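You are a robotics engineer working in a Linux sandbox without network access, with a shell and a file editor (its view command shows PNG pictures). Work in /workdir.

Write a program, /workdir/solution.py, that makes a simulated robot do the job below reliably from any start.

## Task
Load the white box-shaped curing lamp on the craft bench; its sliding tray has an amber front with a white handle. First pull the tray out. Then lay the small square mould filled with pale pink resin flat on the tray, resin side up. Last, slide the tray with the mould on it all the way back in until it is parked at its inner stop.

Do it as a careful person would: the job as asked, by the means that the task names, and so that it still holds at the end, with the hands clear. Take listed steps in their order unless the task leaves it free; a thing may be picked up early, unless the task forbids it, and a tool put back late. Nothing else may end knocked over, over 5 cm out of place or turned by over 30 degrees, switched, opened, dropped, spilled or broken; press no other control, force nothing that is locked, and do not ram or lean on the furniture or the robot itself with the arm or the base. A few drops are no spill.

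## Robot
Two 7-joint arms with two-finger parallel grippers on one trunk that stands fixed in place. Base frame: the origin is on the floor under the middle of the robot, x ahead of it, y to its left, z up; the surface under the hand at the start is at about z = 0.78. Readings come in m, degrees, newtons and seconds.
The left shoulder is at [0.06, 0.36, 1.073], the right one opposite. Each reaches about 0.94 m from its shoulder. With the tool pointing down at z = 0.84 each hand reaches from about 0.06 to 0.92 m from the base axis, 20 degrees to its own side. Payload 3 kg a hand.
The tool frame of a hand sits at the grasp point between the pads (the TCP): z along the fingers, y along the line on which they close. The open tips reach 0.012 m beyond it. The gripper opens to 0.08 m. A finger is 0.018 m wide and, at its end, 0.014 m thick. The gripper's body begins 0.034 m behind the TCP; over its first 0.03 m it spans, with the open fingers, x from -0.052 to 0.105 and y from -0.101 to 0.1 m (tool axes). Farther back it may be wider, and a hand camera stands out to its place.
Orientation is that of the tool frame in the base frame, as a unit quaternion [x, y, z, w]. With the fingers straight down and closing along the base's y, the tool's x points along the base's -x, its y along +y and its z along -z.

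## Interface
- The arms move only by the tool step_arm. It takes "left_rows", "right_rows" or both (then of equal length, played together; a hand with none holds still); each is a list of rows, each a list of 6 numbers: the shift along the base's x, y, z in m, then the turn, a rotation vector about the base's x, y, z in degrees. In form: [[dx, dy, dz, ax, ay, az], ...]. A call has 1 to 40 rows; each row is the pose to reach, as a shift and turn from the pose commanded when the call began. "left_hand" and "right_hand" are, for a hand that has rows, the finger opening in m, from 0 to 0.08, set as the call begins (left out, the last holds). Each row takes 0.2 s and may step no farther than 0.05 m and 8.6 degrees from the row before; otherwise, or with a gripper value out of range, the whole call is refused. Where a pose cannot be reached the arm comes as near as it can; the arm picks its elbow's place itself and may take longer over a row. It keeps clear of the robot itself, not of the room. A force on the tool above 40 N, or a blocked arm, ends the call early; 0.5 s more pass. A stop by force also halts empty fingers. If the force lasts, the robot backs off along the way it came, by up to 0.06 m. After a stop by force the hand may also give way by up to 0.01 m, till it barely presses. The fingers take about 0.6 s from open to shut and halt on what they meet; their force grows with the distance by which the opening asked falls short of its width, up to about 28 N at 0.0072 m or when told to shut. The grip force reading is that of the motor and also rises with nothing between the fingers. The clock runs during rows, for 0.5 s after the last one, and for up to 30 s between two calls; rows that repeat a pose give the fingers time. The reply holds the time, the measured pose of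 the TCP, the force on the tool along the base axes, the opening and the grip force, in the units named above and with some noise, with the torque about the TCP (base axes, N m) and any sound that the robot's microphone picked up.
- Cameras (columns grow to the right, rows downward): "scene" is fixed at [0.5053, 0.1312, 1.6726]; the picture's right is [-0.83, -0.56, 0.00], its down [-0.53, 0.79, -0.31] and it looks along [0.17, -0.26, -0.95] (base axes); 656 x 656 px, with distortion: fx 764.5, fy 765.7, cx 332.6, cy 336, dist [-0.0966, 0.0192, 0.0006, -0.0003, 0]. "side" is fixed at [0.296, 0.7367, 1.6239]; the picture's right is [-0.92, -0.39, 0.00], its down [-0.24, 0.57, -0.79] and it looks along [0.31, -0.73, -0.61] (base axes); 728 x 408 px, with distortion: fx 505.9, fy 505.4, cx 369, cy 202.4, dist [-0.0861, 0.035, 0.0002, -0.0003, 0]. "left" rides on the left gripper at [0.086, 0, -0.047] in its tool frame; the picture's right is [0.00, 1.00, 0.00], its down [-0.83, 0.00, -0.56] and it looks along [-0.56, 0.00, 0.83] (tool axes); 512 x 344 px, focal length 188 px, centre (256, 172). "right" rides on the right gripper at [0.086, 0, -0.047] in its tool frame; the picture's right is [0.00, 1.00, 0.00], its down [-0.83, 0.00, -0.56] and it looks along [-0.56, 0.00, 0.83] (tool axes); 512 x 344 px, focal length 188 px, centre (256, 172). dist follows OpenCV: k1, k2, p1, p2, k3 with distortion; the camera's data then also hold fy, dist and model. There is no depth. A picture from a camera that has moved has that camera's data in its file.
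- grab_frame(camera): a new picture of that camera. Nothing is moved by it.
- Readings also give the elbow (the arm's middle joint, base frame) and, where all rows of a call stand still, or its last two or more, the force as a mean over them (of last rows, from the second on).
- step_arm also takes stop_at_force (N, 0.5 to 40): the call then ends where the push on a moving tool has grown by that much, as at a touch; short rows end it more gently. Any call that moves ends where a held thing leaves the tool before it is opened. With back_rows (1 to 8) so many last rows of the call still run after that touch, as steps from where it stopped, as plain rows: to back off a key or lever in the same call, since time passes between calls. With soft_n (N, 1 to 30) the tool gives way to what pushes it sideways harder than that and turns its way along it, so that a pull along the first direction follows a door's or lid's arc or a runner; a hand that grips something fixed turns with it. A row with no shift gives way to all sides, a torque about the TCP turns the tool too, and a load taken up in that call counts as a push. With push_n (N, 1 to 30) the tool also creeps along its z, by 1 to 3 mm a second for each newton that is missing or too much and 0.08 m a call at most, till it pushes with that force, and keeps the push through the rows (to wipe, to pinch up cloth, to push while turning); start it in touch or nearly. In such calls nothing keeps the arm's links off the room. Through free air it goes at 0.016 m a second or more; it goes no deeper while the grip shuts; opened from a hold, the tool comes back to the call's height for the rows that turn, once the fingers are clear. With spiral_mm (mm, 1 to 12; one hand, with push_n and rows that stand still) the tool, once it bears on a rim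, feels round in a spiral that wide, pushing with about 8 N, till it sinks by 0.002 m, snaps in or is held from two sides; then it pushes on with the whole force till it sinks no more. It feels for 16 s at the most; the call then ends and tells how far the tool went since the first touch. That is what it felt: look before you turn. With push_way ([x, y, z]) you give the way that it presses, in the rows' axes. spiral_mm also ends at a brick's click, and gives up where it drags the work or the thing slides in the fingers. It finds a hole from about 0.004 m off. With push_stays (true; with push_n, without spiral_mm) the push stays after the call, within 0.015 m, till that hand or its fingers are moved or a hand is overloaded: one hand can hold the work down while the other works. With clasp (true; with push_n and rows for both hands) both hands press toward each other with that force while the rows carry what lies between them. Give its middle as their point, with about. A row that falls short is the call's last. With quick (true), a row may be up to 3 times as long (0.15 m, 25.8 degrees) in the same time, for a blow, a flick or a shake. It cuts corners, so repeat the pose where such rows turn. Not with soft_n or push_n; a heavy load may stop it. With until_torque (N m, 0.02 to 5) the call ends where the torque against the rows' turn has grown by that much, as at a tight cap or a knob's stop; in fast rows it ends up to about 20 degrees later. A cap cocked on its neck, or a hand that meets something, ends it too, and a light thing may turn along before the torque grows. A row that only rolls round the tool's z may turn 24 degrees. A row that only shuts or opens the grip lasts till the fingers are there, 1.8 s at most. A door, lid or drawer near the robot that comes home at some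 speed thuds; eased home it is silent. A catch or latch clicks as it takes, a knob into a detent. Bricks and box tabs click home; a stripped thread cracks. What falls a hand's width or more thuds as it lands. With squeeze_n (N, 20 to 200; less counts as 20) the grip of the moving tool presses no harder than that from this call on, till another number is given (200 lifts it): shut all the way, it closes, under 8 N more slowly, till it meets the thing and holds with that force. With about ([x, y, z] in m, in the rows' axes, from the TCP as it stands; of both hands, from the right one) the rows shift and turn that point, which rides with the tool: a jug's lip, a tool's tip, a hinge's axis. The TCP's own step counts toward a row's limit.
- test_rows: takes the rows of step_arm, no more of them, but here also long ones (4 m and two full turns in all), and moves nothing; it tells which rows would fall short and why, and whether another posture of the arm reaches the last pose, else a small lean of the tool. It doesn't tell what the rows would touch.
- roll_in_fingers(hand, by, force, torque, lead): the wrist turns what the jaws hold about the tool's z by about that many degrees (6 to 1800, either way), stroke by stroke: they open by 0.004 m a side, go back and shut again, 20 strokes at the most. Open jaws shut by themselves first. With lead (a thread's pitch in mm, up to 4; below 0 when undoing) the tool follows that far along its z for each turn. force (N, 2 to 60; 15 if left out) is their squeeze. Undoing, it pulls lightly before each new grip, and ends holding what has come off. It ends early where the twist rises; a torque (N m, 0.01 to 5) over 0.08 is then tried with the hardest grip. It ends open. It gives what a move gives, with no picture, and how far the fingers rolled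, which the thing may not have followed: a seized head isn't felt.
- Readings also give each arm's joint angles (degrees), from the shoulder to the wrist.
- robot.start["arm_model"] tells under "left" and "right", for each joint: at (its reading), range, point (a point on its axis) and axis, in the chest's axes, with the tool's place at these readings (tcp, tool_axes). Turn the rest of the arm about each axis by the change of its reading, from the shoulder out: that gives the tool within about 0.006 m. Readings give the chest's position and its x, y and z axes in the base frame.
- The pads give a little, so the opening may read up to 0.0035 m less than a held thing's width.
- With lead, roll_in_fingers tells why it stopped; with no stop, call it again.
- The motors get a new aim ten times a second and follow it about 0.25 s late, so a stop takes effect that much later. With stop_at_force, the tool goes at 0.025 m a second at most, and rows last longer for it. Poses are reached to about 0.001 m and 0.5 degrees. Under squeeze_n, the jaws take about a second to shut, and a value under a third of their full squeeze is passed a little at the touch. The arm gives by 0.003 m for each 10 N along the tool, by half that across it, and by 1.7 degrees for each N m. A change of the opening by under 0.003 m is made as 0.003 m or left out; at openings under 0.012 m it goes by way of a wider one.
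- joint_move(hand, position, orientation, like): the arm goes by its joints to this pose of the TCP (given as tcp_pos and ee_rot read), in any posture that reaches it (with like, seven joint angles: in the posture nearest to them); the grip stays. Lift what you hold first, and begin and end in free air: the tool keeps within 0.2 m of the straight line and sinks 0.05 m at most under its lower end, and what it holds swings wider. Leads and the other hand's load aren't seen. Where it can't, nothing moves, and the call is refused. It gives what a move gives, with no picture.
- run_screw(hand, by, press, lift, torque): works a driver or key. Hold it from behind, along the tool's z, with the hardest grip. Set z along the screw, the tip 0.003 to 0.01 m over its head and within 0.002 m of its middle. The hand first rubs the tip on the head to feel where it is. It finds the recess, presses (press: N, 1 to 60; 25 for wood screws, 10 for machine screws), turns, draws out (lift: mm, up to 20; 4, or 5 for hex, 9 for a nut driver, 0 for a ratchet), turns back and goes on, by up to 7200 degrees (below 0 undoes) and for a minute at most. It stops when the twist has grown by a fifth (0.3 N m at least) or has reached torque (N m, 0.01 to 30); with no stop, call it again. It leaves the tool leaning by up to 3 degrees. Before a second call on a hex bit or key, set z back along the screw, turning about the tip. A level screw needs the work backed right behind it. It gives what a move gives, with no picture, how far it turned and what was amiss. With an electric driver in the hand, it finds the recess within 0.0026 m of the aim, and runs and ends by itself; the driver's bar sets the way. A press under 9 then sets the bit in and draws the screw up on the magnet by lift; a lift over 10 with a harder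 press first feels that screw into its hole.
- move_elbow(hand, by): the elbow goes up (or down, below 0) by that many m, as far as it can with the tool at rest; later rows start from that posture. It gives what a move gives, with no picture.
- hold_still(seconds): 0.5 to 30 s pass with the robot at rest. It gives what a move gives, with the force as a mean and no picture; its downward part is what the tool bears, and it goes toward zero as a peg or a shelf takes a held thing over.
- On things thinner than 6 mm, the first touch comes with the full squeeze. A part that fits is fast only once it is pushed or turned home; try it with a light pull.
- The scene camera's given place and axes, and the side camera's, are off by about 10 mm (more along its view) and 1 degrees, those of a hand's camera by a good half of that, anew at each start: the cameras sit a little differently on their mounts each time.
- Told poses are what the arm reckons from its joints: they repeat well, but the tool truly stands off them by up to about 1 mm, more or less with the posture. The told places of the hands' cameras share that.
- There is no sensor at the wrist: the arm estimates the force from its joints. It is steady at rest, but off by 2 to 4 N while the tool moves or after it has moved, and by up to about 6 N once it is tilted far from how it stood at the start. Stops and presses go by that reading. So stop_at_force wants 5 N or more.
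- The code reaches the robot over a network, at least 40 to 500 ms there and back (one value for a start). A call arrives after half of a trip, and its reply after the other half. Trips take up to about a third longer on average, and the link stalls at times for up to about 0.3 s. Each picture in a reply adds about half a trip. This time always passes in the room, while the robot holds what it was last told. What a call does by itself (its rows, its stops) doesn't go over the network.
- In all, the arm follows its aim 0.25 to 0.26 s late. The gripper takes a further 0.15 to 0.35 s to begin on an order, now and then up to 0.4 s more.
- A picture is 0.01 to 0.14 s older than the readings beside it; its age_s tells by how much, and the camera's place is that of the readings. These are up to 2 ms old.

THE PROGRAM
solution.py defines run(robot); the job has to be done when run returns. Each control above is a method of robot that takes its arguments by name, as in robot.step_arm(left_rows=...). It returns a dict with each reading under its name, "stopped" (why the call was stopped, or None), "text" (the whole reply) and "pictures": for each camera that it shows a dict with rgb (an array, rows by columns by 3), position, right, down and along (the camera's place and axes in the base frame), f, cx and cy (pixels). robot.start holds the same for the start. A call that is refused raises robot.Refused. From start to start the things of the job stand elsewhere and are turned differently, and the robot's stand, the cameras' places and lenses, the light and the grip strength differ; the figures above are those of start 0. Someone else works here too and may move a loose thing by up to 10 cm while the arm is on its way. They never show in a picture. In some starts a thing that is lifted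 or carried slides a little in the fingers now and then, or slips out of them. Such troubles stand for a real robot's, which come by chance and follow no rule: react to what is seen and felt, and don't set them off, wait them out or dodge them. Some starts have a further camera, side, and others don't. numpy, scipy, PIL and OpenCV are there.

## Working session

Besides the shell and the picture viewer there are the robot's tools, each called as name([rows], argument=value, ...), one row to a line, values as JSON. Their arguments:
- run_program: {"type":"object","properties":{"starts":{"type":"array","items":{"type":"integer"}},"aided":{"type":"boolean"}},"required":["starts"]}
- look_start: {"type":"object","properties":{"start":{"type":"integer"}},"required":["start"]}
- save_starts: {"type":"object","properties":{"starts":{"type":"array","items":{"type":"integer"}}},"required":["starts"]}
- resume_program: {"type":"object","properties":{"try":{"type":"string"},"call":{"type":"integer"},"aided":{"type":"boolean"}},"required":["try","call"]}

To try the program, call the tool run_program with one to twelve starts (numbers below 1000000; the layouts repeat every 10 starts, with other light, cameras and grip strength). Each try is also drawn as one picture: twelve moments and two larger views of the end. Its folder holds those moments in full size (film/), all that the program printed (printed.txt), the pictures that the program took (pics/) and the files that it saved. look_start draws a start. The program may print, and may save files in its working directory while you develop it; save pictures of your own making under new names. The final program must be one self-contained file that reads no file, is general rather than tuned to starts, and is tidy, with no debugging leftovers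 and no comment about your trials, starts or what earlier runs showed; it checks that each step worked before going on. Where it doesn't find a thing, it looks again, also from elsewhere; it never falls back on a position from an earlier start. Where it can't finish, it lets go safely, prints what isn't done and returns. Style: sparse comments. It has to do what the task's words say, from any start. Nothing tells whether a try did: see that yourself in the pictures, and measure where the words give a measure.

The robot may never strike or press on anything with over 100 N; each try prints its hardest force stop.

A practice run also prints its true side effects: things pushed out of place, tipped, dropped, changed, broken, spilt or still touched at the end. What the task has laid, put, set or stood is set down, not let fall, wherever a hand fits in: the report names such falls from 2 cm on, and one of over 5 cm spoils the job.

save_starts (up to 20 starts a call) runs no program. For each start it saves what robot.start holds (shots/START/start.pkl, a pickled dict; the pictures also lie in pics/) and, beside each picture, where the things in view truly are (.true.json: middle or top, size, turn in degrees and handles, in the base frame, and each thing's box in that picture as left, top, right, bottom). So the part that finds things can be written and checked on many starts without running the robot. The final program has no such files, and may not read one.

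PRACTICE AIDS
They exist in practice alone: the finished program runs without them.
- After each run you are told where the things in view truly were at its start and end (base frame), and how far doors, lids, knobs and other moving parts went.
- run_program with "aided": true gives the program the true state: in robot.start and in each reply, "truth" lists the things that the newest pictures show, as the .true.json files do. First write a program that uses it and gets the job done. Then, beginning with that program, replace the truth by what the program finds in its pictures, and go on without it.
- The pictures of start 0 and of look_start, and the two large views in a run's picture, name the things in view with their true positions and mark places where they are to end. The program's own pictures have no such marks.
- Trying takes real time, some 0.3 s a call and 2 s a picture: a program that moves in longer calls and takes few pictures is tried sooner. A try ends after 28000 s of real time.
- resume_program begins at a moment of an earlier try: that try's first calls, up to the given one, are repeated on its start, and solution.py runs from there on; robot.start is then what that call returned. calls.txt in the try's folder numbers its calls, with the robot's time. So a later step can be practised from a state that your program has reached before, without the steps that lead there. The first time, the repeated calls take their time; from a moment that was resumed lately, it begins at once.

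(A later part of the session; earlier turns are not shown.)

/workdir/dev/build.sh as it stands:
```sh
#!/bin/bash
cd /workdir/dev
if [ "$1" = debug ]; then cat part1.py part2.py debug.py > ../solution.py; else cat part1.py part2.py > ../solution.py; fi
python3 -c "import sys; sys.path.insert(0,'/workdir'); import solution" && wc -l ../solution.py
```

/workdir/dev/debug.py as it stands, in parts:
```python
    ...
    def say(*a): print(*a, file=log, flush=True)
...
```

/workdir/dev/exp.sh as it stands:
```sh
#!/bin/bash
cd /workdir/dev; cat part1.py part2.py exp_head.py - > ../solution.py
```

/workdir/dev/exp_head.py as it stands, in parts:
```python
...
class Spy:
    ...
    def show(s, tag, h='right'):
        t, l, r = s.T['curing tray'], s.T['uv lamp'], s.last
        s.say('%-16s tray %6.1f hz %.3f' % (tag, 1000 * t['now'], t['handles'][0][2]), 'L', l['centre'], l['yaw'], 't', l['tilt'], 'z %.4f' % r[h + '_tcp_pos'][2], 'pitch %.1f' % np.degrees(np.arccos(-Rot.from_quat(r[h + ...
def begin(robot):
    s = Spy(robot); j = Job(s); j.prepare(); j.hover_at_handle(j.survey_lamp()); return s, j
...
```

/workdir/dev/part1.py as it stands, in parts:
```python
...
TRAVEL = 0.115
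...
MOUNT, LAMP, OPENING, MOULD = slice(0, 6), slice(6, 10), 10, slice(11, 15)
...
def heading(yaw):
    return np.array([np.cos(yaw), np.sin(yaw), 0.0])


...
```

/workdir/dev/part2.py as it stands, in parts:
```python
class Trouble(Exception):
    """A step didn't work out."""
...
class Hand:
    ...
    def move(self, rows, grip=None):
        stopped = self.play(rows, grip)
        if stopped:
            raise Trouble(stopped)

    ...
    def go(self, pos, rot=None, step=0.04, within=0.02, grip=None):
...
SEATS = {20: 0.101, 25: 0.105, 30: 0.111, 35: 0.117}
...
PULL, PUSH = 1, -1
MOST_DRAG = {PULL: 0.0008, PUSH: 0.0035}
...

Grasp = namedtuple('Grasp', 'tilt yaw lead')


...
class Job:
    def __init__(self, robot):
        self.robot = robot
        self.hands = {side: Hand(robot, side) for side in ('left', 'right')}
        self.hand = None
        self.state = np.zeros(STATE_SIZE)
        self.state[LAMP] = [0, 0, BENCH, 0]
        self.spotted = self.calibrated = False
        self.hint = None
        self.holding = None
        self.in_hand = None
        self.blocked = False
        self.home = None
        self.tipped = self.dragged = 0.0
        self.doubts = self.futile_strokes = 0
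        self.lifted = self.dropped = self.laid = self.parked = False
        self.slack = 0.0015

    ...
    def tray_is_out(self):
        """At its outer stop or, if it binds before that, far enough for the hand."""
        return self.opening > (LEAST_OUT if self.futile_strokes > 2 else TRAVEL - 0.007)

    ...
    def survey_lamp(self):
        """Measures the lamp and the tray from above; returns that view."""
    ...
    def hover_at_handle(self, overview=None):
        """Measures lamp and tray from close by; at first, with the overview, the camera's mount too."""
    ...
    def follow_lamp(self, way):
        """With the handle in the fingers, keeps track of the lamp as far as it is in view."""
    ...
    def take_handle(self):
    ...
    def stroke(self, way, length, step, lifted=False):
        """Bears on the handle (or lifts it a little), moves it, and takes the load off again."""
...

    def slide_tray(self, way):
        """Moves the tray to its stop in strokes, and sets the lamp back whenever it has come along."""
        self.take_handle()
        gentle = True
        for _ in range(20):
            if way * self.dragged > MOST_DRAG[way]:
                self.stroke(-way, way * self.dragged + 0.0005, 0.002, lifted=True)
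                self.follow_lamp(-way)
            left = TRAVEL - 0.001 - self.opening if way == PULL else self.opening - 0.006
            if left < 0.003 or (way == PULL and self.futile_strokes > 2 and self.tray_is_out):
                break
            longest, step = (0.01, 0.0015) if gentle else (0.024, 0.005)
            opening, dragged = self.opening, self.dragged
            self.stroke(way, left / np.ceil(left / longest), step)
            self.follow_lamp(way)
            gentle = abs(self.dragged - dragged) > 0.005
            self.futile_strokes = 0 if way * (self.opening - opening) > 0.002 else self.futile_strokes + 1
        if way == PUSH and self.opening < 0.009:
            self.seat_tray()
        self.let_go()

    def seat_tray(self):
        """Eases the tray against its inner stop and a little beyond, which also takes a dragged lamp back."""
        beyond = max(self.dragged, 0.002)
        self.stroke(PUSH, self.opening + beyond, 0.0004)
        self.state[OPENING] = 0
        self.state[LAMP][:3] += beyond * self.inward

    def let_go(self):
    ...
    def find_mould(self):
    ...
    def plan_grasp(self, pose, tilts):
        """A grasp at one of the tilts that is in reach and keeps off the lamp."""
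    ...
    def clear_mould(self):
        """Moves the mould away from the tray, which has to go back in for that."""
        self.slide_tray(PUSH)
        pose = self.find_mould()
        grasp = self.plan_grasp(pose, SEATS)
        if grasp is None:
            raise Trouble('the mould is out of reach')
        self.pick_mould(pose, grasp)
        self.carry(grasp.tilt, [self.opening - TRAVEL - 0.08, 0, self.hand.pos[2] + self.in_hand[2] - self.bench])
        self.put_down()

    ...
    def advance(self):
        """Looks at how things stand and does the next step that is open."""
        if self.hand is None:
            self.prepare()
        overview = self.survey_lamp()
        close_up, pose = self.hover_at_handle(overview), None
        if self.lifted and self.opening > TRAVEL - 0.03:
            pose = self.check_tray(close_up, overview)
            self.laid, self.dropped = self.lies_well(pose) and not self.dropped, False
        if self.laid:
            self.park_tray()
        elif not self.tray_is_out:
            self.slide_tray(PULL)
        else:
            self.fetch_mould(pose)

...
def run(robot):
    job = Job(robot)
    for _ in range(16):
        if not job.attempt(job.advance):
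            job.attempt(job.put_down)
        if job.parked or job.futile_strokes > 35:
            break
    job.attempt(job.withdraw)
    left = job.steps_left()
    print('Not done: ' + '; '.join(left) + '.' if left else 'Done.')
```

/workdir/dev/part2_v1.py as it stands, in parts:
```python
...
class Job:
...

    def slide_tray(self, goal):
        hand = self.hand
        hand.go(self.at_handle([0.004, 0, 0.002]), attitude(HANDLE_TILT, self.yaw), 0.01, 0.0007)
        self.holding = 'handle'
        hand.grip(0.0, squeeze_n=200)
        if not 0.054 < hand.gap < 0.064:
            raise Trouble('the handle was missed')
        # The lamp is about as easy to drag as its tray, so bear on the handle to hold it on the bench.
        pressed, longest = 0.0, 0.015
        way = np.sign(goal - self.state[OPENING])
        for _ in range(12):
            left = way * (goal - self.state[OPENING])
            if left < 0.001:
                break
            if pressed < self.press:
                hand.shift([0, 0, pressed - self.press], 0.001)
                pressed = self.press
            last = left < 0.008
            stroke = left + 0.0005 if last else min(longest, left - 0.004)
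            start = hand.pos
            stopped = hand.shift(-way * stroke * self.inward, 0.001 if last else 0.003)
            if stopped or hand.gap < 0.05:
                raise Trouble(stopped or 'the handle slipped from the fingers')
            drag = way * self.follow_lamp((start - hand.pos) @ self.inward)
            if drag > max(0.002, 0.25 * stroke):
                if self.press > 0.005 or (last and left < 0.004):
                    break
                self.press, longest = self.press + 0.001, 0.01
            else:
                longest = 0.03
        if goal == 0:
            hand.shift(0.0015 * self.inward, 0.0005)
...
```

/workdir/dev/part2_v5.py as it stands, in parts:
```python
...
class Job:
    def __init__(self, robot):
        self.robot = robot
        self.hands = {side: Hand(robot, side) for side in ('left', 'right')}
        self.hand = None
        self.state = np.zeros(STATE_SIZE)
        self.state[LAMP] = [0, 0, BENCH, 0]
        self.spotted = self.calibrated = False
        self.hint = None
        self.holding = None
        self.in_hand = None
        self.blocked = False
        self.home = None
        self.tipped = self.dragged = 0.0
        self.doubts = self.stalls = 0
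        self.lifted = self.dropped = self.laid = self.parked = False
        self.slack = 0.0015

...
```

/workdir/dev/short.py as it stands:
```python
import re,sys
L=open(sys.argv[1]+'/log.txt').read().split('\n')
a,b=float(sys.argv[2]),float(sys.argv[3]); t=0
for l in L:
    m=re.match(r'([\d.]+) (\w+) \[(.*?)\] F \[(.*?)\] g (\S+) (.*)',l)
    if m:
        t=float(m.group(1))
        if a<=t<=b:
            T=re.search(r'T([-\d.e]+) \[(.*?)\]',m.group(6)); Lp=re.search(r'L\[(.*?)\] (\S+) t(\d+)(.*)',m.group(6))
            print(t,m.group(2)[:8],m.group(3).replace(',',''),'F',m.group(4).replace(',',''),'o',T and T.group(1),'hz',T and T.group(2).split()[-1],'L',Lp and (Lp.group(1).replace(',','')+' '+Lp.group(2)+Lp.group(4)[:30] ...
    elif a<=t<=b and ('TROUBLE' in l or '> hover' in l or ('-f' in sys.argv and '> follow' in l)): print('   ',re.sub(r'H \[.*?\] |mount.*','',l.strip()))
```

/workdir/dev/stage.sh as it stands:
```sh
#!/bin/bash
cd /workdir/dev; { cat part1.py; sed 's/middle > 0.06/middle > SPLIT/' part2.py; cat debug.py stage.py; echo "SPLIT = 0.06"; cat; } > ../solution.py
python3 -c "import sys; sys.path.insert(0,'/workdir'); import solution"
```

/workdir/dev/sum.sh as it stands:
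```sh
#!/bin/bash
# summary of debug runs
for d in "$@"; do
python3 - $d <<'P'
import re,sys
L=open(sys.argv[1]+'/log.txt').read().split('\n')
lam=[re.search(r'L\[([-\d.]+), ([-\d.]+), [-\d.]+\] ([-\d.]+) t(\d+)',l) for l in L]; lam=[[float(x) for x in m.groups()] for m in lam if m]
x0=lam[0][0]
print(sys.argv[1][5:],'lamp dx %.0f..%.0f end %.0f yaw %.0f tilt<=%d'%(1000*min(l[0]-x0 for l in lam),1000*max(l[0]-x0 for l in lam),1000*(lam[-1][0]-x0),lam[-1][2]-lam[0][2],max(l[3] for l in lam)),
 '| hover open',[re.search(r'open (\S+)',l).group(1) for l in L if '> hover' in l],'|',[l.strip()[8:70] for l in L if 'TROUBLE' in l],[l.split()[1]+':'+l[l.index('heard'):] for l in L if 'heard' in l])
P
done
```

```bash
cd /workdir && dev/exp.sh <<'E'
def run(robot):
    s, j = begin(robot)
    j.take_handle(); s.show('grip')
    h = j.hand
    def trial(depth, tip, length, step):
        out = -j.inward; down = np.array([-0.26, -0.1, -1]); ax = heading(j.yaw + np.pi / 2)
        p0, r0 = h.pos.copy(), h.rot
        o0 = s.T['curing tray']['now']
        h.move(np.outer([0.5, 1, 1], np.r_[depth * down, tip * ax])); s.show('  pressed')
        rows = np.outer(np.arange(1, int(length / step) + 1), np.r_[step * out, 0, 0, 0])
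        rows = rows + np.r_[p0 + depth * down - h.pos, (Rot.from_rotvec(tip * ax, degrees=True) * r0 * h.rot.inv()).as_rotvec(degrees=True)]
        h.move(rows); s.show('d%.0f t%d v%.1f' % (1000 * depth, tip, 1000 * step))
        gain = s.T['curing tray']['now'] - o0
        h.go(p0 + length * out, r0, 0.004)
        h.go(p0 + gain * out, r0, 0.003); s.show('  back')
        if gain > 0.003:
            j.state[OPENING] = s.T['curing tray']['now']
            j.stroke(PUSH, gain, 0.003); s.show('  pushed in')
            h.go(h.pos, r0)
    for args in ((0.005, 4, 0.012, 0.0015), (0.005, 4, 0.015, 0.005), (0.009, 4, 0.012, 0.003), (0.005, 8, 0.012, 0.003), (0.009, 8, 0.012, 0.003), (0.003, 12, 0.012, 0.003), (0.014, 0, 0.012, 0.003), (0.005, -5, 0.012, 0.003), (0.005, 4, 0.024, 0.024)):
        try: trial(*args)
        except Trouble as e:
            s.say('TROUBLE', e); j.let_go(); j.hover_at_handle(j.survey_lamp()); j.take_handle()
    j.let_go()
E
```

```text
(no output)
```

resume_program(try="031_start32", call=173, aided=true)

```text
start 32: the program ran to its end; ended at 283 s after 56 calls; force stops 0; side effects: none; picture: runs/032_start32/film.png
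truly, at the start (base frame, m): curing tray middle [0.894, 0.0, 0.797], slid to 0.0 (shut 0.0, open 0.115); filled resin mould middle [0.58, -0.082, 0.785], turned -47.0 degrees; curing tray bed top [0.915, 0.0, 0.789], turned -90.0 degrees; rubber stamp middle [0.645, -0.31, 0.812], turned -112.0 degrees; heart bead board middle [0.652, 0.225, 0.783], turned -76.0 degrees; fish bead board middle [0.672, 0.125, 0.783], turned -109.0 degrees; brooch middle [0.642, -0.22, 0.785], turned -90.0 degrees; ink pad middle [0.73, -0.33, 0.787], turned -81.0 degrees; label roll middle [0.688, 0.318, 0.805], turned -90.0 degrees; ultrasonic cleaner start button middle [0.814, -0.278, 0.828], slid to -0.0 (shut 0.0, open 0.002); label roll middle [0.638, 0.37, 0.805], turned -90.0 degrees; heat press heat dial middle [0.782, 0.226, 0.838], turned to 0.0 degrees (shut 0.0, open 180.0); order card middle [0.69, -0.45, 0.78], turned -90.0 degrees; bangle middle [0.69, -0.15, 0.786], turned -90.0 degrees; ultrasonic cleaner lid middle [0.894, -0.25, 0.869], turned to -0.0 degrees (shut 0.0, open 100.0); spent label roll middle [0.648, 0.438, 0.805], turned -90.0 degrees
truly, at the end (base frame, m): curing tray middle [0.785, -0.003, 0.797], slid to 0.0868 (shut 0.0, open 0.115); filled resin mould middle [0.634, 0.004, 0.785], turned -1.0 degrees; curing tray bed top [0.806, -0.002, 0.789], turned -89.0 degrees; fish bead board middle [0.672, 0.125, 0.783], turned -109.0 degrees; bangle middle [0.69, -0.15, 0.786], turned -90.0 degrees; uv lamp start button middle [0.874, -0.046, 0.865], slid to -0.0 (shut 0.0, open 0.002); uv lamp middle [0.913, 0.0, 0.822], turned -89.0 degrees; brooch middle [0.642, -0.22, 0.785], turned -90.0 degrees; heart bead board middle [0.652, 0.225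, 0.783], turned -76.0 degrees; heat press heat dial middle [0.782, 0.226, 0.838], turned to 0.0 degrees (shut 0.0, open 180.0); ultrasonic cleaner start button middle [0.814, -0.278, 0.828], slid to -0.0 (shut 0.0, open 0.002); ultrasonic cleaner middle [0.89, -0.25, 0.823], turned -90.0 degrees; rubber stamp middle [0.645, -0.31, 0.812], turned -112.0 degrees; ultrasonic cleaner lid middle [0.894, -0.25, 0.869], turned to -0.0 degrees (shut 0.0, open 100.0); label roll middle [0.688, 0.318, 0.805], turned -90.0 degrees; ink pad middle [0.73, -0.33, 0.787], turned -81.0 degrees
truly, parts that move: curing tray slides from 0 (shut) to 115 (open) mm: 0 at the start, 0 to 86.8 on the way, 86.8 at the end; ultrasonic cleaner start button slides from 0 (shut) to 2 (open) mm: -0 at the start, -0 to -0 on the way, -0 at the end; heat press heat dial turns from 0 (shut) to 180 (open) degrees: 0 at the start, 0 to 0 on the way, 0 at the end; ultrasonic cleaner lid turns from 0 (shut) to 100 (open) degrees: -0 at the start, -0 to -0 on the way, -0 at the end; uv lamp start button slides from 0 (shut) to 2 (open) mm: -0 at the start, -0 to -0 on the way, -0 at the end; calculator clear key slides from 0 (shut) to 2 (open) mm: -0 at the start, -0 to -0 on the way, -0 at the end
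```

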